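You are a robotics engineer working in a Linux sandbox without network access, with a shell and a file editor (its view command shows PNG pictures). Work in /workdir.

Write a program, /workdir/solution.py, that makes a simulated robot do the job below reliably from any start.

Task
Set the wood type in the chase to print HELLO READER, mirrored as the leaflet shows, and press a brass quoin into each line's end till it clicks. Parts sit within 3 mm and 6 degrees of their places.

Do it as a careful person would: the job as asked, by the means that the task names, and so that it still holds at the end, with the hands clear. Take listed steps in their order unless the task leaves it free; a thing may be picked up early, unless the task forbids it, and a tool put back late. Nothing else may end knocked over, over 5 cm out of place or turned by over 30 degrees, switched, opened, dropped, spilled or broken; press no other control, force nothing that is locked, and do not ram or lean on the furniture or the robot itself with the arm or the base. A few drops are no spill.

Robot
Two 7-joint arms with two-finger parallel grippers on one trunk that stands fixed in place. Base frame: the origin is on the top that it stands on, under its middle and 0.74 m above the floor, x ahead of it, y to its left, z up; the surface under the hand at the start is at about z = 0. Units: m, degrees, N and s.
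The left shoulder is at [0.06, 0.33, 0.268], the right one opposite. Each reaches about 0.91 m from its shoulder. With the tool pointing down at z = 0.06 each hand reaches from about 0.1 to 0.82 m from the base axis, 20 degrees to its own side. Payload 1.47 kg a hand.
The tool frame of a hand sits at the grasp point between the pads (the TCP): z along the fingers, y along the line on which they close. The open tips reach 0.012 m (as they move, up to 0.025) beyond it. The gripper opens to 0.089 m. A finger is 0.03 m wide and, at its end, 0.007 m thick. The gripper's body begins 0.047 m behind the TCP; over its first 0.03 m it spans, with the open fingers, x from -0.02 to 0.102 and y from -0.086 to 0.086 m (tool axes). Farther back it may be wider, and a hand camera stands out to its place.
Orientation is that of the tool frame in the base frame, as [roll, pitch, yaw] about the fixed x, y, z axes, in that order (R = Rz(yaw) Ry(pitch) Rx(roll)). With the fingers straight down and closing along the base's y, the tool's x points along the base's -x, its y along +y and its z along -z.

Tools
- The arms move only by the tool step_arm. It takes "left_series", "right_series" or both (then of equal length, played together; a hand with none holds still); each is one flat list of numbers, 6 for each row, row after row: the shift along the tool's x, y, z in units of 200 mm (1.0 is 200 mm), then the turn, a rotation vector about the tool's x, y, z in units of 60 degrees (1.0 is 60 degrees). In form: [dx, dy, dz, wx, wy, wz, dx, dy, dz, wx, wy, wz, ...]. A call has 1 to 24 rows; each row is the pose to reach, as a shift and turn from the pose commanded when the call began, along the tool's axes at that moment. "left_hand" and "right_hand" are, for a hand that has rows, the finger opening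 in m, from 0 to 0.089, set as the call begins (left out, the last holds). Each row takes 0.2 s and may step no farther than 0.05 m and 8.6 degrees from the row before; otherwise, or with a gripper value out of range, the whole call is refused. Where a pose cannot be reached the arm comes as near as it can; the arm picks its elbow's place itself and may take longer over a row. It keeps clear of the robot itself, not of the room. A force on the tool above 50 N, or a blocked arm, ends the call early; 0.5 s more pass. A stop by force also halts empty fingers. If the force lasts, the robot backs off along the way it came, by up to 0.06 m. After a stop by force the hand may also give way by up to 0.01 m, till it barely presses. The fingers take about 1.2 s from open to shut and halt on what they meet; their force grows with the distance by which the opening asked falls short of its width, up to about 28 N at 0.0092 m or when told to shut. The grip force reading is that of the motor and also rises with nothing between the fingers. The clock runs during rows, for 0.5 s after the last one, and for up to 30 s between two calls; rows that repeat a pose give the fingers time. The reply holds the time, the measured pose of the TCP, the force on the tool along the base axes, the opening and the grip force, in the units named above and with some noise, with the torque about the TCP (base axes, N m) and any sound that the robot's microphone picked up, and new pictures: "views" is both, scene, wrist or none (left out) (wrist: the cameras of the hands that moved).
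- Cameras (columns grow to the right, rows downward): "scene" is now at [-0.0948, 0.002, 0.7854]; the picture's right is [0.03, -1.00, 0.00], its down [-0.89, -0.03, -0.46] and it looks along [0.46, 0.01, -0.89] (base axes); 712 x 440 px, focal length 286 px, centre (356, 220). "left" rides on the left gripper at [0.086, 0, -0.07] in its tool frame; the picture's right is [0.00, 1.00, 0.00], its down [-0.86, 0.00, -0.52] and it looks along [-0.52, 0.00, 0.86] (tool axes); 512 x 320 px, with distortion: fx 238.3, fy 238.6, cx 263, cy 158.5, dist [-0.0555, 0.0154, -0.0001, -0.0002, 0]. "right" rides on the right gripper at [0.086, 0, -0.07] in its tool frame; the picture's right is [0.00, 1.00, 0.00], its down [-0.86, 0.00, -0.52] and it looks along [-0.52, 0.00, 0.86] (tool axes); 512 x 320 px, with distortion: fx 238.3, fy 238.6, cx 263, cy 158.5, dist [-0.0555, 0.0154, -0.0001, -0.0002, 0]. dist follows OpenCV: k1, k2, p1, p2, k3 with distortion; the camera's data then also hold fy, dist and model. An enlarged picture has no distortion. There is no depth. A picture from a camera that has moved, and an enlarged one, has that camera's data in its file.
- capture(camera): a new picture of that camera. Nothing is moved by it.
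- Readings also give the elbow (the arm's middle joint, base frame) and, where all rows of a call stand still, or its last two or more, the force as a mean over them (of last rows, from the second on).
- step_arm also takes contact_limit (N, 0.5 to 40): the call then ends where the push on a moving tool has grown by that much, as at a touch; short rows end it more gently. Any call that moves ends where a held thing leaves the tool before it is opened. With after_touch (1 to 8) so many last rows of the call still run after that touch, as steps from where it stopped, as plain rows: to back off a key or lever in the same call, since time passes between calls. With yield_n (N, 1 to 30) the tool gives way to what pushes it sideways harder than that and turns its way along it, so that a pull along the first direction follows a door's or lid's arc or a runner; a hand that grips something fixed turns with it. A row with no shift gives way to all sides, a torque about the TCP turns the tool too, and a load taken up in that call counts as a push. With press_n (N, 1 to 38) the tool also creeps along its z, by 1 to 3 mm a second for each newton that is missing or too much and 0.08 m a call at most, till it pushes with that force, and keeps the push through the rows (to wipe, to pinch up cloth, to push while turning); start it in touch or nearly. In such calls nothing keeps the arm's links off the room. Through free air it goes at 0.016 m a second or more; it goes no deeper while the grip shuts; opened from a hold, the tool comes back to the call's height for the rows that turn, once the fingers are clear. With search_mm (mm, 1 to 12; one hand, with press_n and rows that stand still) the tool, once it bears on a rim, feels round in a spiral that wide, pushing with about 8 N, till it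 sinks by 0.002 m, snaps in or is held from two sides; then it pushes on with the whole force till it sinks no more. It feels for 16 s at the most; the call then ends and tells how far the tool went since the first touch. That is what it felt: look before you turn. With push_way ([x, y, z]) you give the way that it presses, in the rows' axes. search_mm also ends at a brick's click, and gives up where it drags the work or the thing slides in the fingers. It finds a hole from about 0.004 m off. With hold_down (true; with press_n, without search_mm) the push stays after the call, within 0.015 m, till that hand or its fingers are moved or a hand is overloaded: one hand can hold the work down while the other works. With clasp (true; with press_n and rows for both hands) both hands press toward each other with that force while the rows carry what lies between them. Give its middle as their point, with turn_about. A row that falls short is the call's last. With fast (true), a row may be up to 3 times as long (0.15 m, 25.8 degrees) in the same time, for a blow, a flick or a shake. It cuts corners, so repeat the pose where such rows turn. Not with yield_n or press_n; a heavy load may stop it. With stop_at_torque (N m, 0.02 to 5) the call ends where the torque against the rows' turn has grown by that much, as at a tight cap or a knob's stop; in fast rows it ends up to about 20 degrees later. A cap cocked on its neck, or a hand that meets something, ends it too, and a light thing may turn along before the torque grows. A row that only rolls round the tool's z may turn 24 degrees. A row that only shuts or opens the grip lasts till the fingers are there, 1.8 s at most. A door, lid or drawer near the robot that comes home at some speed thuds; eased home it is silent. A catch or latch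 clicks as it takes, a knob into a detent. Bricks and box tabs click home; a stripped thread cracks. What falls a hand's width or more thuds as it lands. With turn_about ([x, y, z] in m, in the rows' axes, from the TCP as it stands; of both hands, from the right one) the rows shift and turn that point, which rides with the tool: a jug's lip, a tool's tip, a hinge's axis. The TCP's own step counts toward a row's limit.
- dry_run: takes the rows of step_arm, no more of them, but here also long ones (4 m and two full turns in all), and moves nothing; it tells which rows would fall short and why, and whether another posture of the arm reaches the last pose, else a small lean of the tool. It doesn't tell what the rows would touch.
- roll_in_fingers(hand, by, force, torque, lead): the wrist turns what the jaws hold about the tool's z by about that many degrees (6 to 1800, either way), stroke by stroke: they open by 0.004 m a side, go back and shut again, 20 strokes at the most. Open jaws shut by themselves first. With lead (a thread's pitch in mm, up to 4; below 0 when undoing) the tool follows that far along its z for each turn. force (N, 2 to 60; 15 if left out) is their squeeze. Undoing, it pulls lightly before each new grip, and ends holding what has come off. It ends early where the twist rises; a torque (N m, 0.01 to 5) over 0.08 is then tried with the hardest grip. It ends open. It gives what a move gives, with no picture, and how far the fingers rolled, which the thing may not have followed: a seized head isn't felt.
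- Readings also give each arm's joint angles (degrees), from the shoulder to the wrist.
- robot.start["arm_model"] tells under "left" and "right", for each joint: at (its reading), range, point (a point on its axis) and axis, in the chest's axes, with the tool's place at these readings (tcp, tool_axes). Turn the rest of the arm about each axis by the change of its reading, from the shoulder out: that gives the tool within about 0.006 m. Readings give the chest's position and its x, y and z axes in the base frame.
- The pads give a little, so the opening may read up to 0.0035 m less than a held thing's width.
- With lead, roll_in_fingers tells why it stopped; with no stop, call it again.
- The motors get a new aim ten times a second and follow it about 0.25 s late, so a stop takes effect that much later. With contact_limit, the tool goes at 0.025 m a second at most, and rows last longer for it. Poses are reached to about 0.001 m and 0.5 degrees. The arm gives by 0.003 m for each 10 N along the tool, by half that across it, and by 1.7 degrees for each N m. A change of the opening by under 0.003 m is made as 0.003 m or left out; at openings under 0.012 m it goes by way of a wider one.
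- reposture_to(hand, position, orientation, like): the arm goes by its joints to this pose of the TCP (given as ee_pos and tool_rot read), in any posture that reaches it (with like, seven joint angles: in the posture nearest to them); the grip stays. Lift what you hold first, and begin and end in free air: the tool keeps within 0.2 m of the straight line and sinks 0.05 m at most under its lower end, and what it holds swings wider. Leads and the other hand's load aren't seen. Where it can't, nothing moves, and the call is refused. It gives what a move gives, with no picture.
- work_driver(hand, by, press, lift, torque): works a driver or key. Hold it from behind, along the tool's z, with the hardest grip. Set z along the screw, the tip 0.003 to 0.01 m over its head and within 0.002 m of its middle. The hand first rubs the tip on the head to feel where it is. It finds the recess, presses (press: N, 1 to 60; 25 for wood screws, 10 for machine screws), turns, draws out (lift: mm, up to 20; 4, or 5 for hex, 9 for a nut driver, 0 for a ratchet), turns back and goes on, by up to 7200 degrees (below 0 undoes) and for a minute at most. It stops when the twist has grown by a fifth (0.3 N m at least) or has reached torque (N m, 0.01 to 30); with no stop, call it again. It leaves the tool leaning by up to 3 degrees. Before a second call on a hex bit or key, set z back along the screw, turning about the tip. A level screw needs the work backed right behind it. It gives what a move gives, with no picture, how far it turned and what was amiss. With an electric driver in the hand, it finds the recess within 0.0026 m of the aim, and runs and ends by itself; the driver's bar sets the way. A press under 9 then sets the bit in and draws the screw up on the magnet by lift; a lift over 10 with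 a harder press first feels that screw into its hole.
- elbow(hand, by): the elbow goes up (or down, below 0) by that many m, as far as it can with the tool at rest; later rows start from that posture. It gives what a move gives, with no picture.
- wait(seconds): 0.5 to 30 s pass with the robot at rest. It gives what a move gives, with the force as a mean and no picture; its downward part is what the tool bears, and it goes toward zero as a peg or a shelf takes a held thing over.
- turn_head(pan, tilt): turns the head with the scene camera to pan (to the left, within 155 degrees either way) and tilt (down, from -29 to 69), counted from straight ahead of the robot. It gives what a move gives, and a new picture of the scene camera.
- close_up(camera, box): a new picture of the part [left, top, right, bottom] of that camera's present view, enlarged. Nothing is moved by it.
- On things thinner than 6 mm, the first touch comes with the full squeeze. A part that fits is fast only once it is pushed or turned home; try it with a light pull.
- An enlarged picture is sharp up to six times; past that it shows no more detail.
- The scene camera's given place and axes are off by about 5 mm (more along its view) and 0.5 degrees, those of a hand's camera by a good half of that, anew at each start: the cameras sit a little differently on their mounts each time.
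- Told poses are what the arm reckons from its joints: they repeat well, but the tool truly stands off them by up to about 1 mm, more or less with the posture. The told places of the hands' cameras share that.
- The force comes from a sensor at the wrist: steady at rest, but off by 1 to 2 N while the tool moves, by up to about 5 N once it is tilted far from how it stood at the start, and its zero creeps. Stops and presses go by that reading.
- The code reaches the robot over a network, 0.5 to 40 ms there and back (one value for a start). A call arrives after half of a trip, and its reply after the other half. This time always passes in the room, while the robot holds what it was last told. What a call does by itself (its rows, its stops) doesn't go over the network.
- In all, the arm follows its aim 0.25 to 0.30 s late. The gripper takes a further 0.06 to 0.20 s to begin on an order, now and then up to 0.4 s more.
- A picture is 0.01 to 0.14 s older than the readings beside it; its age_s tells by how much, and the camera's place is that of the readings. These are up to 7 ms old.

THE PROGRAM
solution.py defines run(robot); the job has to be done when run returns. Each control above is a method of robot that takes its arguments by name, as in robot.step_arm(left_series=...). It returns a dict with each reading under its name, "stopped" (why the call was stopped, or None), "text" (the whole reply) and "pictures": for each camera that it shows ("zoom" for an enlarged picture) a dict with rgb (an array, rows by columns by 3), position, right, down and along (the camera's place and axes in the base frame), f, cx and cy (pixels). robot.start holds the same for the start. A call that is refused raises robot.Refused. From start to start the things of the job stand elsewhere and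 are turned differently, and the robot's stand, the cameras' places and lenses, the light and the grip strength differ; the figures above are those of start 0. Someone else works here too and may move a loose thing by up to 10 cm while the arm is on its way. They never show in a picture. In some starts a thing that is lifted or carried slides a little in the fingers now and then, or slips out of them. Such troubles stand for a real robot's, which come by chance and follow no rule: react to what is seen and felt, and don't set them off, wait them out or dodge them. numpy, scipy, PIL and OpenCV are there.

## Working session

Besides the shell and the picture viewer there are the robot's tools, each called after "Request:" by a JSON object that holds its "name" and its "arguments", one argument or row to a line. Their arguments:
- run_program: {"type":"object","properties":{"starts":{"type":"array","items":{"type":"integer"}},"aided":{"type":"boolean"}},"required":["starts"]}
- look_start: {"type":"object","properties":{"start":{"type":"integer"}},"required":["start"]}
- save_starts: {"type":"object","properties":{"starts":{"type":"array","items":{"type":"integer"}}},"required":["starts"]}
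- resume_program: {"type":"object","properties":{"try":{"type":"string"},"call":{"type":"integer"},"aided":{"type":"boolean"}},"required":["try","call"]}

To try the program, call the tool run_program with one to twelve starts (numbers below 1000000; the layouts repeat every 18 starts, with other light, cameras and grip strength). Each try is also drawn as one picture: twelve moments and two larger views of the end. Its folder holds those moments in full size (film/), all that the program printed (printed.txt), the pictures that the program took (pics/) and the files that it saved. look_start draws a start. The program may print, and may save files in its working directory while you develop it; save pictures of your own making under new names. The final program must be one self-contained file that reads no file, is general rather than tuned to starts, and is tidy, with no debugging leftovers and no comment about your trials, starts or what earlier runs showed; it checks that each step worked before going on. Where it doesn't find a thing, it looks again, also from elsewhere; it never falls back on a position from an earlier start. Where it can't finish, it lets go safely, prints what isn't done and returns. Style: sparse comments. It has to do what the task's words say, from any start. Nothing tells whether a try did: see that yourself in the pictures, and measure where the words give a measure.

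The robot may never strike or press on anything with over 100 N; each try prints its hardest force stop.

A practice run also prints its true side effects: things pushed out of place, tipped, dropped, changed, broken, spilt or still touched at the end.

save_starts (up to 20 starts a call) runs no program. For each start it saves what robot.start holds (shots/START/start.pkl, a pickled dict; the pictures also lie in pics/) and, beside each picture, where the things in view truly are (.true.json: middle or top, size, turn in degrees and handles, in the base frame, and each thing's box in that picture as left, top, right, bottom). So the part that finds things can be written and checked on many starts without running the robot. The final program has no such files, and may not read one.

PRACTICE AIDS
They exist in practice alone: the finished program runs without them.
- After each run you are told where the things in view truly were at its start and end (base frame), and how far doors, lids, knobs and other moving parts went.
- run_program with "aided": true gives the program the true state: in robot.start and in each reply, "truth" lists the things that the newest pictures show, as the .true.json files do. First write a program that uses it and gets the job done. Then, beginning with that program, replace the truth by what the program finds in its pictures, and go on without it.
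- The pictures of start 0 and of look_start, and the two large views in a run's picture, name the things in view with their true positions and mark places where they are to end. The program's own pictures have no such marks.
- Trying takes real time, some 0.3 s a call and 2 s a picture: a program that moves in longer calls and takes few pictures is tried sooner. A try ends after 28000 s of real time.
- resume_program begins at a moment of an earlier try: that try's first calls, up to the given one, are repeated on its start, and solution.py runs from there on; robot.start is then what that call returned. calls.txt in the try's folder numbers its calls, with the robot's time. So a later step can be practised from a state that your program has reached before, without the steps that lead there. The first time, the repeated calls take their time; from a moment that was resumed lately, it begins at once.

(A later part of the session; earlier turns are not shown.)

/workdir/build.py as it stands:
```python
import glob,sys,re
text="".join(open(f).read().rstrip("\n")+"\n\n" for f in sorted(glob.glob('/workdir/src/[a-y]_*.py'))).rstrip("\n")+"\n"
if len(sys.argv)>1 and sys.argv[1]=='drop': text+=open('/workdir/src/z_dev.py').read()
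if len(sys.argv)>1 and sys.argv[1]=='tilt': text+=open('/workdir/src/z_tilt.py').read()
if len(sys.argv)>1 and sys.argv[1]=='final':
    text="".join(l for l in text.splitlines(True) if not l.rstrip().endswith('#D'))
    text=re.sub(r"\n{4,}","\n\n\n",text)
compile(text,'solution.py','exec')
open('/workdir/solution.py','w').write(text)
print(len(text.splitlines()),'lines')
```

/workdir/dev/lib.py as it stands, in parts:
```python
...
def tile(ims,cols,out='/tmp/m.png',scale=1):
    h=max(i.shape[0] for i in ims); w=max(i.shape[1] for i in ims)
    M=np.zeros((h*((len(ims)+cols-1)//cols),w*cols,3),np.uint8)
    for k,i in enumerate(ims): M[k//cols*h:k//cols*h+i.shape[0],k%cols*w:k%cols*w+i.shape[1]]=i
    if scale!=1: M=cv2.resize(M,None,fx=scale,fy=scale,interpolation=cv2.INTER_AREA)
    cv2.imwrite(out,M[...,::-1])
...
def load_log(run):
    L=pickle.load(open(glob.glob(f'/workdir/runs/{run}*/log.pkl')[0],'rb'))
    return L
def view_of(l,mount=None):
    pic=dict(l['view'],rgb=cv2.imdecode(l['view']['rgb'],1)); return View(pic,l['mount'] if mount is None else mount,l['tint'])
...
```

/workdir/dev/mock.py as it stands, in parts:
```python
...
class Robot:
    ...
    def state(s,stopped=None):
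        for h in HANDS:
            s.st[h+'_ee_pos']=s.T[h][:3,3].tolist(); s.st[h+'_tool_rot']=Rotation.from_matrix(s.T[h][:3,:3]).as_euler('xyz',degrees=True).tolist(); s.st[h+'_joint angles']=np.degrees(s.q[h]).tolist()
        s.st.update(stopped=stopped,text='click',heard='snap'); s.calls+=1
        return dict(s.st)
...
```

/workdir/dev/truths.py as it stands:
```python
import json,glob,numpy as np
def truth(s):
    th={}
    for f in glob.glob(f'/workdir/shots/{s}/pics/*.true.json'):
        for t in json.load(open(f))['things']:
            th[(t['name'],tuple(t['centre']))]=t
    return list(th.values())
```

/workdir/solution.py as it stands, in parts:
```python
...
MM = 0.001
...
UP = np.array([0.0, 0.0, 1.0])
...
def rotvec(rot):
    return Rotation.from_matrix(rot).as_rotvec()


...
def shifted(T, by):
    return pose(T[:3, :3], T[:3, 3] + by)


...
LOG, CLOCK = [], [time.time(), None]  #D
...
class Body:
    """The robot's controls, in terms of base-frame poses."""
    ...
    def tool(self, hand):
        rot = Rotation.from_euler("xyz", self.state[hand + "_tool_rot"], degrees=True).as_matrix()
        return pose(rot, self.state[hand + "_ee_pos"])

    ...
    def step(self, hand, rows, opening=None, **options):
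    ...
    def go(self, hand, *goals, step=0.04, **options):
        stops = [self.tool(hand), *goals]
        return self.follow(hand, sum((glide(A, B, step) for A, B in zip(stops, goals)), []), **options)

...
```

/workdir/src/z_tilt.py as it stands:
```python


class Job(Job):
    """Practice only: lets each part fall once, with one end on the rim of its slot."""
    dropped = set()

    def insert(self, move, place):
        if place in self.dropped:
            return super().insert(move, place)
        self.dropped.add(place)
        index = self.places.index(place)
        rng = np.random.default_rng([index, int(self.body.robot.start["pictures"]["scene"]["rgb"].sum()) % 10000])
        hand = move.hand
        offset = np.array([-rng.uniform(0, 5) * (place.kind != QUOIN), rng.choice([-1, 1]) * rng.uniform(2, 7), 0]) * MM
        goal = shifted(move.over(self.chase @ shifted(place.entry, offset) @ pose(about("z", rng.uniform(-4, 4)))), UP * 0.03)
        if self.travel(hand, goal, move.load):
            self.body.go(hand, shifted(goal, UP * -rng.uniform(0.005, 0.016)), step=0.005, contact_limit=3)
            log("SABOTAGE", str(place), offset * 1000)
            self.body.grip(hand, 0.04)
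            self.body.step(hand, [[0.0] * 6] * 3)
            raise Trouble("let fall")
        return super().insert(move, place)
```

```bash
cd /workdir && for r in 026_start1008 026_start1009 025_start139 025_start146 025_start148 025_start159 025_start65 025_start83 028_start116 028_start128; do [ -f runs/$r/trace.txt ] && { echo $r; grep -B2 -A6 "\] touch" runs/$r/trace.txt | grep "insert\|touch\|press" | sed 's/^\[[^]]*\] //' | tr '\n' ';' | cut -c1-620; echo; }; done
```

```text
025_start139
insert [0. 0. 0.] 0.700 [0.4 0.6 1.2] True;touch 0.700 [0.2 0.3 0.9] False;press 12 0.400 [-1.3 -3.  11.6] False;press 20 -0.800 [-3.3 -8.  20.9] True;insert [0. 0. 0.] 3.000 [0.3 0.6 0.1] True;touch 0.500 [0.3 0.5 1.8] False;press 12 0.300 [-0.9 -2.2 11.2] False;press 20 0.400 [-2.8 -6.7 20.1] False;press 27 0.200 [-4.1 -9.9 27. ] False;press 33 0.100 [ -4.6 -12.5  32.1] False;press 38 -0.900 [ -7.3 -16.7  38.6] True;

025_start146
insert [0. 0. 0.] 1.000 [-1.2  1.4  1.8] True;touch 0.600 [0.  0.1 1.6] False;press 12 0.400 [-3.5 -1.4 10.9] False;press 20 -0.000 [-6.7 -5.5 22.1] False;press 27 -0.700 [-8.1 -8.6 27.4] True;insert [0. 0. 0.] 0.400 [-2.3  1.1  0.9] True;touch 0.400 [0.2 0.  1. ] False;press 12 0.200 [-2.   3.7 12.3] False;press 20 -0.200 [-3.3  6.8 19.7] False;press 27 -0.900 [-4.8 12.6 28.4] True;

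025_start148
insert [0. 0. 0.] 0.700 [-0.6  1.4  1.3] True;touch 0.500 [-0.8 -0.7  0.9] False;press 12 0.400 [-2.5  3.1 11.9] False;press 20 0.200 [-5.1  4.2 19. ] False;press 27 -0.700 [-9.4  7.9 25.9] True;insert [0. 0. 0.] 0.900 [0.4 0.4 1.3] True;touch 0.900 [ 0.3 -0.1  1.2] False;press 12 0.700 [-2.1 -4.7 11.7] False;press 20 0.700 [-4.3 -6.8 19.4] False;press 27 -0.400 [ -6.6 -10.6  26.7] True;

025_start159
insert [0. 0. 0.] 1.000 [-0.3 -1.8  2. ] True;touch 0.600 [ 0.5 -1.3  0.4] False;press 12 0.100 [-2.3 -3.2 11.1] False;press 20 -0.600 [-7.9 -6.9 21.3] True;insert [0. 0. 0.] 3.100 [ 0.8 -3.5 -1.7] True;touch 0.600 [-0.6 -1.1  0.8] False;press 12 0.300 [-3.  -3.6 13.2] False;press 20 0.200 [-5.5 -5.2 19.9] False;press 27 -0.700 [-8.  -7.1 26.5] True;

025_start65
insert [0. 0. 0.] 0.700 [-0.4 -0.2  0.9] True;touch 0.700 [-0.8 -0.4  1. ] False;press 12 0.500 [-4.2 -4.1 12.3] False;press 20 0.400 [-5.9 -6.4 18.2] False;press 27 -0.500 [-8.  -9.9 27.4] True;insert [0. 0. 0.] 1.500 [-0.9 -0.3  1.2] True;touch 0.800 [-0.6  0.   0.8] False;press 12 0.600 [-4.3 -4.3 14. ] False;press 20 0.500 [-5.4 -4.7 19.6] False;press 27 0.400 [-7.1 -7.3 26.5] False;press 33 -0.700 [ -8.3 -11.3  31.8] True;

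025_start83
insert [0. 0. 0.] 1.300 [-1.1  1.2 -0.7] True;touch 0.800 [ 0.4 -0.2  1.2] False;press 12 0.600 [-3.  -3.7 11.4] False;press 20 0.400 [-5.4 -6.4 19.9] False;press 27 0.300 [-6.8 -8.3 25.2] False;press 33 -0.700 [ -8.1 -11.1  31.8] True;insert [0. 0. 0.] 0.400 [-2.5  3.   2.3] True;touch 1.000 [-0.1  0.3  1.4] False;press 12 0.500 [-0.7  4.3 11.7] False;press 20 -0.000 [-3.   8.1 19.3] True;

028_start116
insert [0. 0. 0.] 0.300 [0.2 0.1 0.3] True;touch 0.500 [ 0.1 -0.2  0.5] False;press 12 0.300 [-2.5 -4.  12. ] False;press 20 0.300 [-4.3 -8.  20.1] False;press 27 -1.000 [ -6.5 -11.8  26.9] True;insert [0. 0. 0.] 0.600 [0.6 0.9 1.1] True;touch 0.500 [0.6 0.  0.6] False;press 12 0.400 [-3.2  4.  12.2] False;press 20 0.200 [-5.7  6.2 20.3] False;press 27 -0.700 [-8.1  7.8 26.8] True;

028_start128
insert [0. 0. 0.] 5.400 [-0.9  0.  -0.5] True;touch 0.900 [-0.3 -0.6  1.2] False;press 12 0.600 [-3.6 -3.1 13.4] False;press 20 0.400 [-6.3 -5.5 21.4] False;press 27 -0.500 [ -7.8 -10.   28. ] True;insert [0. 0. 0.] -0.900 [-1.   0.9 -1.3] True;touch -0.400 [0.1 0.5 0.3] True;press 12 -0.400 [-1.9  6.  12.3] True;
```

```bash
cd /workdir/dev && python - <<'EOF'
from lib import *
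L=load_log('028_start133')
ims=[]
for p in (114,115,116,140,141,143,150,151,152):
    l=L[p-1]
    if l.get('view'):
        im=view_of(l).rgb; im=np.clip(im,0,255).astype(np.uint8).copy(); cv2.putText(im,str(p),(5,20),0,0.7,(0,255,0),2); ims.append(im)
tile(ims,3,scale=0.8)
print(len(ims),ims[0].shape)
EOF
```

```text
5 (320, 512, 3)
```

View /tmp/m.png

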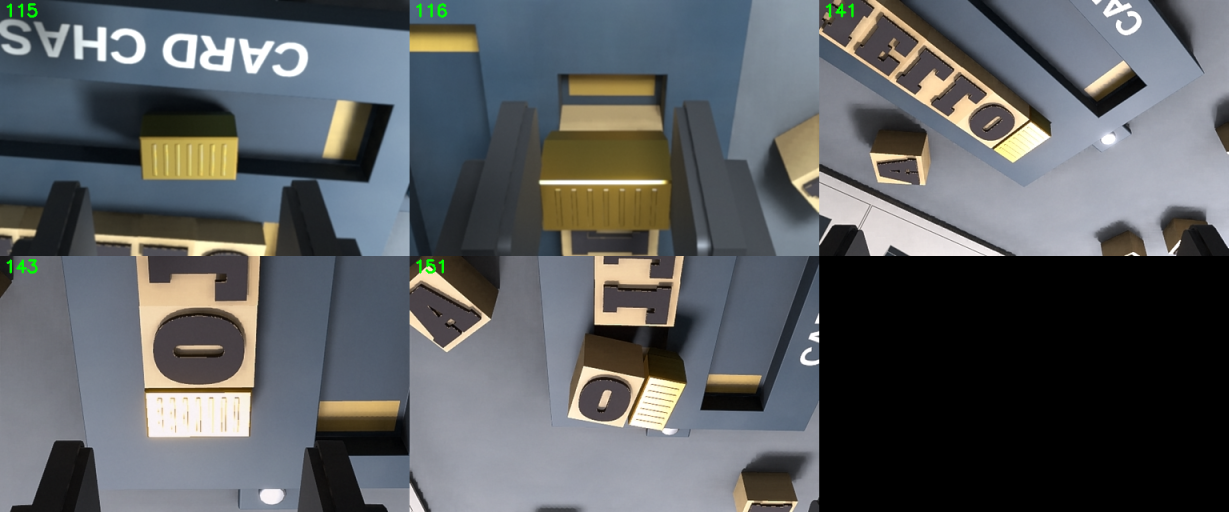

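```bash
cd /workdir && sed -n '/SABOTAGE the R of READER/,$p' runs/028_start128/trace.txt | tac | sed '/SABOTAGE the R of READER/q' | tac | grep -v "travel\|scan \|examine\|hover\|  off" | head -90 | cut -c1-170
```

```text
[1021 p230 t1173] SABOTAGE the R of READER [-2.8  6.6  0. ]
[1023 p230 t1175] TROUBLE let fall
[1023 p230 t1177] missing Counter({'R': 1}) [ 0.2 -0.1  0.1]
[1043 p240 t1198] TUMBLED R (223.8 -84.5 26.7 y-44.3) [0. 6. 8.] 1.234
[1045 p240 t1198] MOVE the R of READER left staging (223.6 -84.4 56.3 y-44.2) lean 10 0.050 [-0.2 17.6 23.7]
[1050 p241 t1206] tracked [-0.5 -0.8 -0.8] 1.748 0.941
[1053 p241 t1211] grip 21.600 17.200 [ 0.   4.1 11. ] 3.925
[1071 p249 t1233] TUMBLED R (223.9 -87.0 26.4 y-41.8) [0.1 5.2 8.5] 1.263
[1071 p249 t1233] TROUBLE the grip missed
[1072 p249 t1233] MOVE the R of READER left staging (211.4 -95.2 50.1 y-41.4) lean 0 0.036 [-3.6 -0.  27.8]
[1077 p250 t1240] tracked [-0.  -0.  -0.4] 0.643 0.921
[1080 p250 t1244] grip 29.900 24.500 [ 0.4 -0.3  0.1] 1.973
[1085 p250 t1250] set down (175.9 -175.7 14.4 y-41.2) 2.913 [0.3 0.1 0.5]
[1087 p250 t1252] MOVE the R of READER left direct (171.2 -171.7 36.5 y-41.2) lean -0 0.042 [-6.2  0.  25. ]
[1090 p251 t1258] grip 29.900 24.800 [ 0.6  0.1 -0.1] 0.816
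[1094 p252 t1261] held [-1.7  0.5  0. ] 0.000 0.706
[1094 p252 t1261] slot [-1.1 -1.4  0.3] 0.979 -1.930
[1096 p252 t1263] insert [0. 0. 0.] -0.500 [ 0.4 -0.6  0.1] True
[1098 p252 t1265] slide [ 0.1 -0.6 -0.1] [-2.5  3.1  1.1] False
[1100 p253 t1268] placed the R of READER (-1.1 -1.8 0.0 y0.3) 0.948
[1102 p254 t1269] placed the R of READER (-1.9 -1.1 0.0 y0.8) 0.967
[1102 p254 t1269] placed the E of READER (-1.8 -1.2 0.0 y0.4) 0.965
[1102 p254 t1269] placed the A of READER (-1.7 -1.7 0.0 y0.6) 0.971
[1102 p254 t1269] placed the D of READER (-1.6 -1.7 0.0 y0.6) 0.973
[1102 p254 t1269] placed the E of READER (-1.5 -2.0 0.0 y0.2) 0.966
[1102 p254 t1269] placed the R of READER (-1.4 -2.3 0.0 y0.5) 0.962
[1106 p254 t1269] MOVE the quoin of READER left staging (352.9 -3.9 29.7 y-111.4) lean -20 0.042 [-21.7   0.   12.4]
[1114 p255 t1281] grip 29.900 26.900 [0.8 0.  0.1] 0.324
[1129 p255 t1295] set down (240.6 57.0 10.1 y158.5) -0.710 [0.  0.7 0.6]
[1131 p255 t1297] MOVE the quoin of READER left direct (249.9 53.3 37.5 y158.5) lean -0 0.042 [-10.    0.   27.5]
[1136 p256 t1305] grip 29.900 25.600 [ 0.6 -0.3 -0.2] 0.467
[1144 p256 t1313] SABOTAGE the quoin of READER [-0.  -2.4  0. ]
[1146 p256 t1315] TROUBLE let fall
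[1147 p256 t1317] missing Counter({'quoin': 1}) [ 0.2 -0.1  0.1]
[1167 p268 t1340] TUMBLED quoin (211.4 -80.8 20.0 y137.3) [ 0.1  0.3 10. ] 0.838
[1167 p268 t1340] MOVE the quoin of READER left direct (218.8 -87.6 47.5 y-42.7) lean 0 0.042 [-10.    0.   27.5]
[1171 p269 t1345] tracked [-0.4  0.4  0. ] 0.819 0.853
[1173 p269 t1350] grip 29.900 25.800 [-1.3 -1.8  0.5] 1.099
[1184 p270 t1358] held [-1.5  0.1  0. ] 0.000 0.438
[1184 p270 t1358] slot [ 0.3 -1.2  0.1] 0.555 -1.331
[1186 p270 t1360] insert [0. 0. 0.] 11.700 [ 0.5  0.2 -1.1] True
[1188 p270 t1362] insert [0.4 0.7 0. ] 11.100 [ 0.6  0.3 -0.7] True
[1190 p270 t1364] insert [ 0.8 -0.7  0. ] 10.900 [ 0.7  0.  -0.6] True
[1192 p270 t1366] insert [1.2 1.4 0. ] 11.000 [ 0.2  0.5 -0.2] True
[1194 p270 t1368] insert [ 1.6 -1.4  0. ] 10.600 [ 0.5 -0.4 -0.1] True
[1196 p270 t1370] insert [2.  2.1 0. ] 10.700 [ 0.6  0.2 -0.3] True
[1199 p270 t1372] insert [ 2.4 -2.1  0. ] 10.600 [ 1.4  0.  -0.5] True
[1201 p270 t1374] insert [2.8 2.8 0. ] 10.500 [0.5 0.5 0. ] True
[1203 p270 t1376] insert [ 3.2 -2.8  0. ] 10.700 [0.5 0.7 0. ] True
[1203 p270 t1376] TROUBLE it does not go in
[1216 p270 t1386] set down (174.1 -176.2 10.7 y106.6) 0.700 [0.1 0.1 0. ]
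[1218 p270 t1388] MOVE the quoin of READER left direct (177.0 -185.8 37.5 y-73.4) lean 0 0.042 [-10.    0.   27.5]
[1219 p271 t1389] tracked [ 0.1 -1.1  0. ] 0.218 0.777
[1222 p271 t1394] grip 29.900 24.900 [ 0.6  0.2 -0.2] 0.222
[1231 p272 t1401] held [-1.6 -0.7  0. ] 0.000 0.375
[1231 p272 t1401] slot [-0.3 -1.8  0.5] 0.565 -1.066
[1233 p272 t1403] insert [0. 0. 0.] 10.500 [ 0.9 -0.1 -0.7] True
[1235 p272 t1405] insert [0.4 0.7 0. ] 10.400 [ 0.4  0.3 -0.5] True
[1237 p272 t1407] insert [ 0.8 -0.7  0. ] 10.100 [ 1.1 -0.5 -0.1] True
[1239 p272 t1409] insert [1.2 1.4 0. ] 9.900 [0.2 0.1 0. ] True
[1241 p272 t1411] insert [ 1.6 -1.4  0. ] 9.900 [ 0.7  0.  -0.1] True
[1243 p272 t1413] insert [2.  2.1 0. ] 9.600 [0.7 0.2 0. ] True
[1245 p272 t1415] insert [ 2.4 -2.1  0. ] 9.400 [ 0.5  0.4 -0.1] True
[1247 p272 t1417] insert [2.8 2.8 0. ] 9.500 [0.5 0.3 0.3] True
[1249 p272 t1420] insert [ 3.2 -2.8  0. ] 9.500 [ 0.3  0.4 -0.1] True
[1249 p272 t1420] TROUBLE it does not go in
[1259 p272 t1429] set down (346.4 -7.0 11.4 y106.6) 1.400 [0.7 0.  0.6]
[1261 p272 t1432] MOVE the quoin of READER left direct (349.3 -16.6 37.5 y-73.4) lean -0 0.042 [-10.    0.   27.5]
[1262 p273 t1433] tracked [0. 0. 0.] 0.000 0.000
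[1262 p273 t1433] missing Counter({'quoin': 1}) [ 0.3 -0.   0. ]
[1288 p287 t1461] TUMBLED quoin (211.2 -111.0 28.7 y119.4) [-0.  -0.1 10. ] 0.759
[1289 p287 t1461] MOVE the quoin of READER left staging (200.7 -116.9 49.2 y29.4) lean 0 0.028 [ 0.  12.  20.5]
[1297 p288 t1473] tracked [-0.   0.6  0. ] 0.793 0.943
[1300 p288 t1478] grip 16.100 24.700 [ 0.2 -0.3 -0.4] 0.498
[1301 p288 t1479]   STOP stopped in row 3 (left hand): the held thing left the tool; the commanded pose is now the measured one [ 0.3 -0.2 -0.8]
[1301 p288 t1479] TROUBLE it slipped out
[1301 p288 t1480] missing Counter({'quoin': 1}) [ 0.2 -0.1  0.1]
[1325 p300 t1504] TUMBLED quoin (210.2 -110.4 28.8 y120.4) [ 0.  -0.1 10. ] 0.881
[1326 p300 t1504] MOVE the quoin of READER left staging (199.9 -116.4 49.3 y30.4) lean 0 0.028 [ 0.  12.  20.5]
[1330 p301 t1510] tracked [-0.5  0.4  0. ] 0.302 0.889
[1333 p301 t1514] grip 16.100 25.100 [ 0.8 -0.1 -0.3] 0.447
[1339 p301 t1520] set down (133.8 -134.0 10.5 y90.6) 0.500 [ 0.5 -0.2 -0.1]
[1342 p301 t1522] MOVE the quoin of READER left direct (133.7 -124.0 37.5 y-89.4) lean 0 0.042 [10.  -0.  27.5]
[1347 p302 t1530] grip 29.900 25.000 [ 0.1  0.1 -0.4] 0.538
[1351 p303 t1534] held [ 0.2 -0.6 -0. ] 0.000 0.870
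[1351 p303 t1534] slot [-1.5 -1.7 -0. ] 0.953 -2.360
[1354 p303 t1536]   heard snap
[1354 p303 t1536] insert [0. 0. 0.] -0.900 [-1.   0.9 -1.3] True
[1357 p303 t1541] touch -0.400 [0.1 0.5 0.3] True
[1359 p303 t1543] press 12 -0.400 [-1.9  6.  12.3] True
```

```bash
cd /workdir && awk '{ if ($0 ~ /press_n/) {print prev; print $0; n++; if (n>2) exit}; prev=$0 }' runs/028_start133/calls.txt | cut -c1-260; head -3 runs/028_start133/calls.txt | cut -c1-200; sed -n 60,94p src/c_arm.py
```

```text
1 1.6 s step_arm
2 2.7 s step_arm
3 2.8 s dry_run
                T, points, axes = self.forward(q)
            else:
                return None
            if (q < low).any() or (q > high).any() or np.abs(q - before).max() > np.radians(30):
                return None
            places.append(points)
        return q, np.array(places)

    def posture(self, T):
        """The plain posture, elbow up, in which the arm reaches this pose, or None."""
        swing, sense = heading(apply(T, UP * -0.25) - self.shoulder), np.sign(self.axes[0, 2])
        q = np.radians([sense * swing, 10, 0, 130, 0, 50, sense * wrap(swing - yaw_of(T))])
        reached = self.follow(q, glide(self.forward(q)[0], T))
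        return reached and reached[0]


class Body:
    """The robot's controls, in terms of base-frame poses."""

    def __init__(self, robot):
        self.robot = robot
        self.state = robot.start
        self.arms = {hand: Kinematics(robot.start, hand) for hand in HANDS}
        self.clicked = False

    def tool(self, hand):
        rot = Rotation.from_euler("xyz", self.state[hand + "_tool_rot"], degrees=True).as_matrix()
        return pose(rot, self.state[hand + "_ee_pos"])

    def joints(self, hand):
        return np.radians(self.state[hand + "_joint angles"])

    def opening(self, hand):
        return self.state[hand + "_opening"]
```

```bash
cd /workdir && awk '$2>=613 && $2<=635' runs/028_start133/calls.txt; grep -n "press_n\|yield_n" -r dev/*.py | head -5
```

```text
408 613.5 s step_arm
409 613.5 s close_up
410 615.8 s step_arm
411 617.0 s step_arm
412 617.9 s step_arm
413 619.2 s step_arm
414 620.7 s step_arm
415 622.5 s step_arm
416 624.2 s step_arm
417 625.9 s step_arm
418 627.7 s step_arm
419 629.4 s step_arm
420 631.2 s step_arm
421 632.3 s step_arm
422 633.9 s step_arm
423 633.9 s dry_run
dev/test_line.py:65:            b.follow(h,path,press_n=3); say(h,'wiggle'); print(b.state['text'][:300])
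dev/test_line.py:91:        b.step(h,[[0.0]*6]*5,press_n=n); say(h,'press %d'%n); print(b.state['text'][-500:] if n==35 else '', 'click' in b.state['text'])
```

```bash
cd /workdir && python build.py && cat > /tmp/exp.py <<'EOF'


def run(robot):
    body = Body(robot); hand = "right"; CLOCK[1] = body
    T0 = body.tool(hand)
    def say(tag):
        print(tag, ((body.tool(hand) - T0)[:3, 3] * 1000).round(1), np.degrees(rotvec(body.tool(hand)[:3, :3] @ T0[:3, :3].T)).round(1), body.force(hand), np.round(body.state[hand + "_ft_torque"], 2), body.clicked, body.state["stopped"])
    say("start")
    for force in (12, 20, 27, 33, 38, 38):
        try:
            body.step(hand, [[0.0] * 6] * 6, press_n=force, yield_n=2)
        except Trouble as e:
            print(e); break
        say(force)
        if body.clicked: break
    print(body.state["text"][-600:])
EOF
cat /tmp/exp.py >> solution.py
```

```text
2037 lines
```

Request:
{"name": "resume_program", "arguments": {
  "try": "028_start133",
  "call": 414
}}

```text
start 133: the program ran to its end; ended at 628 s after 4 calls; force stops 0; side effects: type quoin0 is still touched; picture: runs/029_start133/film.png
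truly, at the start (base frame, m): letter h block middle [0.422, 0.142, 0.012], turned -28.0 degrees; letter e block middle [0.352, -0.172, 0.012], turned -7.0 degrees; letter l block middle [0.177, 0.073, 0.012], turned -92.0 degrees; letter l block middle [0.486, -0.197, 0.012], turned -102.0 degrees; letter o block middle [0.325, 0.171, 0.012], turned 9.0 degrees; letter r block middle [0.4, -0.079, 0.012], turned -139.0 degrees; letter e block middle [0.336, 0.262, 0.012], turned -144.0 degrees; letter a block middle [0.42, 0.045, 0.012], turned -140.0 degrees; letter d block middle [0.316, 0.359, 0.012], turned -65.0 degrees; letter e block middle [0.397, -0.245, 0.012], turned 59.0 degrees; letter r block middle [0.152, 0.331, 0.012], turned 84.0 degrees; brass quoin middle [0.102, -0.051, 0.008], turned 52.0 degrees; brass quoin middle [0.546, -0.218, 0.008], turned 145.0 degrees; type leaflet middle [0.571, 0.11, 0.133], turned -88.0 degrees; letter p block middle [0.387, 0.245, 0.012], turned -89.0 degrees; letter b block middle [0.253, 0.185, 0.012], turned -90.0 degrees
truly, at the end (base frame, m): letter h block middle [0.344, -0.03, 0.02], turned -90.0 degrees; letter e block middle [0.352, -0.172, 0.012], turned -7.0 degrees; letter l block middle [0.344, 0.014, 0.02], turned -90.0 degrees; letter l block middle [0.344, 0.033, 0.02], turned -90.0 degrees; letter o block middle [0.344, 0.055, 0.02], turned -90.0 degrees; letter r block middle [0.4, -0.079, 0.012], turned -139.0 degrees; letter e block middle [0.336, 0.262, 0.012], turned -144.0 degrees; letter a block middle [0.42, 0.045, 0.012], turned -140.0 degrees; letter d block middle [0.316, 0.359, 0.012], turned -65.0 degrees; letter e block middle [0.344, -0.007, 0.02], turned -90.0 degrees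; brass quoin middle [0.344, 0.077, 0.018], turned 90.0 degrees; brass quoin middle [0.408, -0.16, 0.008], turned 145.0 degrees; letter b block middle [0.253, 0.185, 0.012], turned -90.0 degrees; letter p block middle [0.387, 0.245, 0.012], turned -89.0 degrees; type leaflet middle [0.571, 0.11, 0.133], turned -88.0 degrees; letter f block middle [0.253, -0.265, 0.012], turned -95.0 degrees
start [0. 0. 0.] [0. 0. 0.] [-0.3 -0.5  1.1] [ 0.01  0.03 -0.03] False stopped in row 4 (right hand): the force on the tool changed by as much as was asked; the commanded pose now lies on the row's line, as far along as the tool got
12 [ 0.3  0.3 -0.2] [-0.5  0.3 -0.2] [-1.8 -1.5 12.3] [-0.12  0.03 -0.04] False None
20 [ 0.3  0.7 -0.5] [-1.3  0.2 -0.3] [-1.  -1.6 19.3] [-0.19  0.   -0.02] False None
27 [ 0.4  1.1 -0.8] [-2.   0.3 -0.2] [-0.9 -0.3 25.9] [-0.23  0.03 -0.03] False None
33 [-0.3  0.5 -1.5] [-1.9 -0.2 -0.2] [-0.3 -0.2 32.1] [-0.09  0.03 -0.03] True None
 15.4]
left_elbow: [-0.0529, 0.332, 0.543]
right_ee_pos: [0.3438, 0.0862, 0.0526]
right_tool_rot: [179.7, 1.6, 89.9]
right_contact_force: [-0.3, -0.2, 32.1]
right_mean force: [-1.28, -1.36, 31.28]
right_ft_torque: [-0.09, 0.03, -0.03]
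right_opening: 0.0
right_gripper_force: 21.7
right_joint angles: [56.3, 22.0, -0.3, 119.3, -1.6, 39.9, -32.6]
right_elbow: [0.1481, -0.1981, 0.52]
right joints allow a turn about the tool's z of: [240.0, -180.0]
chest position: [-0.0, 0.0, 0.2681]
chest axes: [[1.0, 0.0, 0.0004], [0.0, 1.0, 0.0001], [-0.0004, -0.0001, 1.0]]
head pan, tilt: [1.2, 62.6]
heard: snap
```

```bash
cd /workdir && python build.py && cat > /tmp/exp.py <<'EOF'


def run(robot):
    body = Body(robot); hand = "right"; CLOCK[1] = body
    T0 = body.tool(hand)
    def say(tag):
        print(tag, ((body.tool(hand) - T0)[:3, 3] * 1000).round(1), np.degrees(rotvec(body.tool(hand)[:3, :3] @ T0[:3, :3].T)).round(1), body.force(hand), np.round(body.state[hand + "_ft_torque"], 2), body.clicked, body.state["stopped"])
    say("start")
    for force in (12, 20, 27, 33, 38, 38):
        body.step(hand, [[0.0] * 6] * 6, press_n=force, yield_n=2)
        say(force)
    body.state = robot.wait(seconds=1); say("wait")
    body.step(hand, [[0, 0, 0.001 / 0.2, 0, 0, 0]] * 3, yield_n=2); say("plain 1")
    body.step(hand, [[0, 0, 0.001 / 0.2, 0, 0, 0]] * 3); say("plain 1")
    body.step(hand, [[0, 0, 0.001 / 0.2, 0, 0, 0]] * 3); say("plain 1")
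    body.go(hand, shifted(T0, UP * 0.035), step=0.012, opening=0.06); say("up")
EOF
cat /tmp/exp.py >> solution.py
```

```text
2037 lines
```

Request:
{"name": "resume_program", "arguments": {
  "try": "028_start133",
  "call": 414
}}

```text
start 133: the program ran to its end; ended at 637 s after 11 calls; force stops 1, the hardest at 50 N; side effects: none; picture: runs/030_start133/film.png
truly, at the start (base frame, m): letter h block middle [0.422, 0.142, 0.012], turned -28.0 degrees; letter e block middle [0.352, -0.172, 0.012], turned -7.0 degrees; letter l block middle [0.177, 0.073, 0.012], turned -92.0 degrees; letter l block middle [0.486, -0.197, 0.012], turned -102.0 degrees; letter o block middle [0.325, 0.171, 0.012], turned 9.0 degrees; letter r block middle [0.4, -0.079, 0.012], turned -139.0 degrees; letter e block middle [0.336, 0.262, 0.012], turned -144.0 degrees; letter a block middle [0.42, 0.045, 0.012], turned -140.0 degrees; letter d block middle [0.316, 0.359, 0.012], turned -65.0 degrees; letter e block middle [0.397, -0.245, 0.012], turned 59.0 degrees; letter r block middle [0.152, 0.331, 0.012], turned 84.0 degrees; brass quoin middle [0.102, -0.051, 0.008], turned 52.0 degrees; brass quoin middle [0.546, -0.218, 0.008], turned 145.0 degrees; type leaflet middle [0.571, 0.11, 0.133], turned -88.0 degrees; letter p block middle [0.387, 0.245, 0.012], turned -89.0 degrees; letter b block middle [0.253, 0.185, 0.012], turned -90.0 degrees
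truly, at the end (base frame, m): letter h block middle [0.344, -0.03, 0.02], turned -90.0 degrees; letter e block middle [0.352, -0.172, 0.012], turned -7.0 degrees; letter l block middle [0.344, 0.014, 0.02], turned -90.0 degrees; letter l block middle [0.344, 0.034, 0.02], turned -89.0 degrees; letter o block middle [0.344, 0.056, 0.02], turned -90.0 degrees; letter r block middle [0.4, -0.079, 0.012], turned -139.0 degrees; letter e block middle [0.336, 0.262, 0.012], turned -144.0 degrees; letter a block middle [0.42, 0.045, 0.012], turned -140.0 degrees; letter d block middle [0.316, 0.359, 0.012], turned -65.0 degrees; letter e block middle [0.344, -0.007, 0.02], turned -90.0 degrees; letter r block middle [0.152, 0.331, 0.012], turned 84.0 degrees; brass quoin middle [0.344, 0.077, 0.018], turned 90.0 degrees; brass quoin middle [0.408, -0.16, 0.008], turned 145.0 degrees; letter b block middle [0.253, 0.185, 0.012], turned -90.0 degrees; letter p block middle [0.387, 0.245, 0.012], turned -89.0 degrees; type leaflet middle [0.571, 0.11, 0.133], turned -88.0 degrees
start [0. 0. 0.] [0. 0. 0.] [-0.3 -0.5  1.1] [ 0.01  0.03 -0.03] False stopped in row 4 (right hand): the force on the tool changed by as much as was asked; the commanded pose now lies on the row's line, as far along as the tool got
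12 [ 0.3  0.3 -0.2] [-0.5  0.3 -0.2] [-2.1 -1.8 12.4] [-0.11  0.01 -0.04] False None
20 [ 0.4  0.5 -0.5] [-1.   0.3 -0.3] [-1.4 -1.8 19.6] [-0.2   0.   -0.02] False None
27 [ 0.   1.1 -0.9] [-2.1  0.1 -0.2] [ 0.3  0.  25. ] [-0.27 -0.1  -0.02] False None
33 [-0.3  0.8 -1.4] [-2.4  0.2 -0.2] [-0.2 -0.7  1.1] [-0.03  0.02 -0.04] True stopped in row 3 (right hand): the force on the tool passed its limit at 50 N (the readings are from after the stop); the commanded pose is now the measured one
38 [-0.4  0.8 -1.5] [-2.  -0.2 -0.2] [-0.8  0.3 33.5] [-0.08  0.05 -0.05] True None
38 [-0.4  0.7 -1.5] [-1.7 -0.4 -0.2] [-0.4  1.6 37.6] [-0.07  0.06 -0.06] True None
wait [-0.4  0.7 -1.5] [-1.7 -0.4 -0.2] [-0.6  1.5 37.6] [-0.07  0.05 -0.06] True None
plain 1 [-3.5 -3.5 -1. ] [-2.3  0.  -0.2] [5.1 7.7 6.4] [ 0.16 -0.13  0.  ] True None
plain 1 [-3.5 -3.4 -1.1] [-2.4  0.1 -0.2] [3.7 6.  9.2] [ 0.12 -0.12  0.  ] True None
plain 1 [-3.5 -3.5 -1.1] [-2.3  0.1 -0.2] [ 3.3  6.8 10.4] [ 0.13 -0.1  -0.02] True None
up [-3.5 -5.8 26.1] [-1.1  0.6  0.1] [ 0.  -0.2  0. ] [ 0.05  0.01 -0.04] True None
```

```bash
cd /workdir && python build.py && cat > /tmp/exp.py <<'EOF'


def run(robot):
    body = Body(robot); hand = "right"; CLOCK[1] = body
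    T0 = body.tool(hand)
    def say(tag):
        print(tag, ((body.tool(hand) - T0)[:3, 3] * 1000).round(1), np.degrees(rotvec(body.tool(hand)[:3, :3] @ T0[:3, :3].T)).round(1), body.force(hand), np.round(body.state[hand + "_ft_torque"], 2), body.clicked, body.state["stopped"])
    say("start")
    for force in (12, 18, 23, 28, 32, 35, 38, 38):
        aside = (body.force(hand) @ body.tool(hand)[:3, :3])[:2] * 0.15 * MM / 0.2
        body.step(hand, [[*map(float, aside), 0, 0, 0, 0]] * 6, press_n=force)
        say(force)
    body.step(hand, [[0, 0, 0.001 / 0.2, 0, 0, 0]] * 3); say("plain 1")
    body.step(hand, [[0, 0, 0.001 / 0.2, 0, 0, 0]] * 3); say("plain 1")
    body.go(hand, shifted(T0, UP * 0.035), step=0.012, opening=0.06); say("up")
EOF
cat /tmp/exp.py >> solution.py
```

```text
2037 lines
```

Request:
{"name": "resume_program", "arguments": {
  "try": "028_start133",
  "call": 414
}}

```text
start 133: the program ran to its end; ended at 638 s after 11 calls; force stops 0; side effects: none; picture: runs/031_start133/film.png
truly, at the start (base frame, m): letter h block middle [0.422, 0.142, 0.012], turned -28.0 degrees; letter e block middle [0.352, -0.172, 0.012], turned -7.0 degrees; letter l block middle [0.177, 0.073, 0.012], turned -92.0 degrees; letter l block middle [0.486, -0.197, 0.012], turned -102.0 degrees; letter o block middle [0.325, 0.171, 0.012], turned 9.0 degrees; letter r block middle [0.4, -0.079, 0.012], turned -139.0 degrees; letter e block middle [0.336, 0.262, 0.012], turned -144.0 degrees; letter a block middle [0.42, 0.045, 0.012], turned -140.0 degrees; letter d block middle [0.316, 0.359, 0.012], turned -65.0 degrees; letter e block middle [0.397, -0.245, 0.012], turned 59.0 degrees; letter r block middle [0.152, 0.331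, 0.012], turned 84.0 degrees; brass quoin middle [0.102, -0.051, 0.008], turned 52.0 degrees; brass quoin middle [0.546, -0.218, 0.008], turned 145.0 degrees; type leaflet middle [0.571, 0.11, 0.133], turned -88.0 degrees; letter p block middle [0.387, 0.245, 0.012], turned -89.0 degrees; letter b block middle [0.253, 0.185, 0.012], turned -90.0 degrees
truly, at the end (base frame, m): letter h block middle [0.344, -0.03, 0.02], turned -90.0 degrees; letter e block middle [0.352, -0.172, 0.012], turned -7.0 degrees; letter l block middle [0.344, 0.014, 0.02], turned -90.0 degrees; letter l block middle [0.344, 0.034, 0.02], turned -91.0 degrees; letter o block middle [0.344, 0.056, 0.02], turned -89.0 degrees; letter r block middle [0.4, -0.079, 0.012], turned -139.0 degrees; letter e block middle [0.336, 0.262, 0.012], turned -144.0 degrees; letter a block middle [0.42, 0.045, 0.012], turned -140.0 degrees; letter d block middle [0.316, 0.359, 0.012], turned -65.0 degrees; letter e block middle [0.344, -0.007, 0.02], turned -90.0 degrees; letter r block middle [0.152, 0.331, 0.012], turned 84.0 degrees; brass quoin middle [0.344, 0.077, 0.018], turned 90.0 degrees; brass quoin middle [0.408, -0.16, 0.008], turned 145.0 degrees; letter b block middle [0.253, 0.185, 0.012], turned -90.0 degrees; letter p block middle [0.387, 0.245, 0.012], turned -89.0 degrees; type leaflet middle [0.571, 0.11, 0.133], turned -88.0 degrees
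start [0. 0. 0.] [0. 0. 0.] [-0.3 -0.5  1.1] [ 0.01  0.03 -0.03] False stopped in row 4 (right hand): the force on the tool changed by as much as was asked; the commanded pose now lies on the row's line, as far along as the tool got
12 [ 0.4  0.2 -0.2] [-0.3  0.4 -0.2] [-3.2 -4.5 12.7] [-0.21  0.1  -0.06] False None
18 [ 0.4  0.2 -0.2] [-0.2  0.3 -0.2] [-3.8 -5.1 17.6] [-0.3   0.11 -0.06] False None
23 [ 0.4  0.2 -0.3] [-0.2  0.3 -0.2] [-5.2 -6.1 22.9] [-0.36  0.17 -0.08] False None
28 [ 0.3  0.1 -0.3] [-0.1  0.1 -0.2] [-5.4 -6.5 27.4] [-0.44  0.16 -0.07] False None
32 [ 0.2  0.1 -0.4] [-0.  -0.  -0.2] [-5.4 -6.9 32. ] [-0.49  0.16 -0.06] False None
35 [ 0.  -0.3 -1.6] [-0.  -0.  -0.2] [-6.5 -8.8 36.2] [-0.55  0.19 -0.08] True None
38 [-0.1 -0.4 -1.6] [ 0.2 -0.2 -0.2] [-5.3 -6.1 37.8] [-0.51  0.17 -0.09] True None
38 [-0.1 -0.5 -1.6] [ 0.4 -0.3 -0.2] [-3.9 -4.4 38.2] [-0.52  0.12 -0.08] True None
plain 1 [-0.1 -0.5 -1.6] [ 0.4 -0.3 -0.2] [-3.8 -4.5 38.1] [-0.51  0.12 -0.08] True None
plain 1 [-0.1 -0.4 -1.6] [ 0.2 -0.3 -0.2] [-4.9 -7.2 41. ] [-0.58  0.14 -0.07] True None
up [-4.9 -6.8 10.5] [-0.4  0.7  0.2] [-0.1 -0.1 -0.1] [ 0.04 -0.01 -0.02] True None
```

```bash
cd /workdir && python build.py && cat > /tmp/exp.py <<'EOF'


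def run(robot):
    body = Body(robot); hand = "right"; CLOCK[1] = body
    T0 = body.tool(hand)
    def say(tag):
        print(tag, ((body.tool(hand) - T0)[:3, 3] * 1000).round(1), np.degrees(rotvec(body.tool(hand)[:3, :3] @ T0[:3, :3].T)).round(1), body.force(hand), np.round(body.state[hand + "_ft_torque"], 2), body.clicked, body.state["stopped"])
    say("start")
    pressed = np.zeros(3)
    for force in (12, 17, 22, 26, 30, 34, 38, 41, 44, 44, 44):
        shift = 0.33 * MM * (body.force(hand) @ body.tool(hand)[:3, :3] + UP * force)
        pressed += shift
        if body.step(hand, [[*map(float, shift / 0.2), 0, 0, 0]] * 3): 
            say("stop"); break
        say(force)
    print(pressed * 1000)
    body.step(hand, [[*map(float, -pressed / 0.2 * k), 0, 0, 0] for k in (0.5, 1, 1)]); say("back")
    body.go(hand, shifted(T0, UP * 0.035), step=0.012, opening=0.06); say("up")
EOF
cat /tmp/exp.py >> solution.py
```

```text
2037 lines
```

Request:
{"name": "resume_program", "arguments": {
  "try": "028_start133",
  "call": 414
}}

```text
start 133: the program ran to its end; ended at 636 s after 13 calls; force stops 0; side effects: none; picture: runs/032_start133/film.png
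truly, at the start (base frame, m): letter h block middle [0.422, 0.142, 0.012], turned -28.0 degrees; letter e block middle [0.352, -0.172, 0.012], turned -7.0 degrees; letter l block middle [0.177, 0.073, 0.012], turned -92.0 degrees; letter l block middle [0.486, -0.197, 0.012], turned -102.0 degrees; letter o block middle [0.325, 0.171, 0.012], turned 9.0 degrees; letter r block middle [0.4, -0.079, 0.012], turned -139.0 degrees; letter e block middle [0.336, 0.262, 0.012], turned -144.0 degrees; letter a block middle [0.42, 0.045, 0.012], turned -140.0 degrees; letter d block middle [0.316, 0.359, 0.012], turned -65.0 degrees; letter e block middle [0.397, -0.245, 0.012], turned 59.0 degrees; letter r block middle [0.152, 0.331, 0.012], turned 84.0 degrees; brass quoin middle [0.102, -0.051, 0.008], turned 52.0 degrees; brass quoin middle [0.546, -0.218, 0.008], turned 145.0 degrees; type leaflet middle [0.571, 0.11, 0.133], turned -88.0 degrees; letter p block middle [0.387, 0.245, 0.012], turned -89.0 degrees; letter b block middle [0.253, 0.185, 0.012], turned -90.0 degrees
truly, at the end (base frame, m): letter h block middle [0.344, -0.03, 0.02], turned -90.0 degrees; letter e block middle [0.352, -0.172, 0.012], turned -7.0 degrees; letter l block middle [0.344, 0.014, 0.02], turned -90.0 degrees; letter l block middle [0.344, 0.033, 0.02], turned -90.0 degrees; letter o block middle [0.344, 0.055, 0.02], turned -90.0 degrees; letter r block middle [0.4, -0.079, 0.012], turned -139.0 degrees; letter e block middle [0.336, 0.262, 0.012], turned -144.0 degrees; letter a block middle [0.42, 0.045, 0.012], turned -140.0 degrees; letter d block middle [0.316, 0.359, 0.012], turned -65.0 degrees; letter e block middle [0.344, -0.007, 0.02], turned -90.0 degrees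; letter r block middle [0.152, 0.331, 0.012], turned 84.0 degrees; brass quoin middle [0.344, 0.077, 0.018], turned 90.0 degrees; brass quoin middle [0.408, -0.16, 0.008], turned 145.0 degrees; letter b block middle [0.253, 0.185, 0.012], turned -90.0 degrees; letter p block middle [0.387, 0.245, 0.012], turned -89.0 degrees; type leaflet middle [0.571, 0.11, 0.133], turned -88.0 degrees
start [0. 0. 0.] [0. 0. 0.] [-0.3 -0.5  1.1] [ 0.01  0.03 -0.03] False stopped in row 4 (right hand): the force on the tool changed by as much as was asked; the commanded pose now lies on the row's line, as far along as the tool got
12 [ 0.4  0.  -0.1] [-0.   0.4 -0.1] [-1.8 -1.3  7.7] [-0.1   0.07 -0.04] False None
17 [ 0.4  0.1 -0.2] [-0.1  0.3 -0.2] [-2.6 -3.3 13.3] [-0.21  0.07 -0.05] False None
22 [ 0.3  0.1 -0.2] [ 0.   0.2 -0.2] [-2.1 -3.2 16. ] [-0.24  0.06 -0.06] False None
26 [ 0.2  0.  -0.3] [ 0.1 -0.  -0.2] [-2.6 -4.5 22.6] [-0.33  0.09 -0.05] False None
30 [ 0.2  0.  -0.3] [ 0.1 -0.  -0.2] [-3.6 -4.4 25.9] [-0.36  0.1  -0.07] False None
34 [-0.2 -0.3 -0.3] [ 0.5 -0.3 -0.1] [-1.8 -2.2 28.9] [-0.33  0.02 -0.04] False None
38 [-0.2 -0.6 -1.3] [ 0.3 -0.3 -0.2] [-2.9 -4.2 33.3] [-0.48  0.08 -0.04] True None
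41 [-0.2 -0.6 -1.2] [ 0.4 -0.3 -0.2] [-3.4 -3.5 36.1] [-0.51  0.08 -0.06] True None
44 [-0.3 -0.7 -1.2] [ 0.5 -0.6 -0.2] [-1.8 -3.6 40.1] [-0.57  0.06 -0.02] True None
44 [-0.3 -0.7 -1.2] [ 0.6 -0.6 -0.2] [-2.3 -2.7 41.2] [-0.59  0.04 -0.03] True None
44 [-0.3 -0.7 -1.2] [ 0.7 -0.7 -0.2] [-2.6 -1.9 42.3] [-0.59  0.07 -0.05] True None
[-10.07152221  -7.75360425  28.18886197]
back [-0.2 -0.6 -0.5] [-0.   0.4 -0.1] [-0.1  0.   0. ] [ 0.01 -0.02 -0.03] True None
up [ 0.1 -0.2 34.8] [ 0.  -0.1  0.3] [0.  0.1 0.2] [ 0.01  0.   -0.02] True None
```

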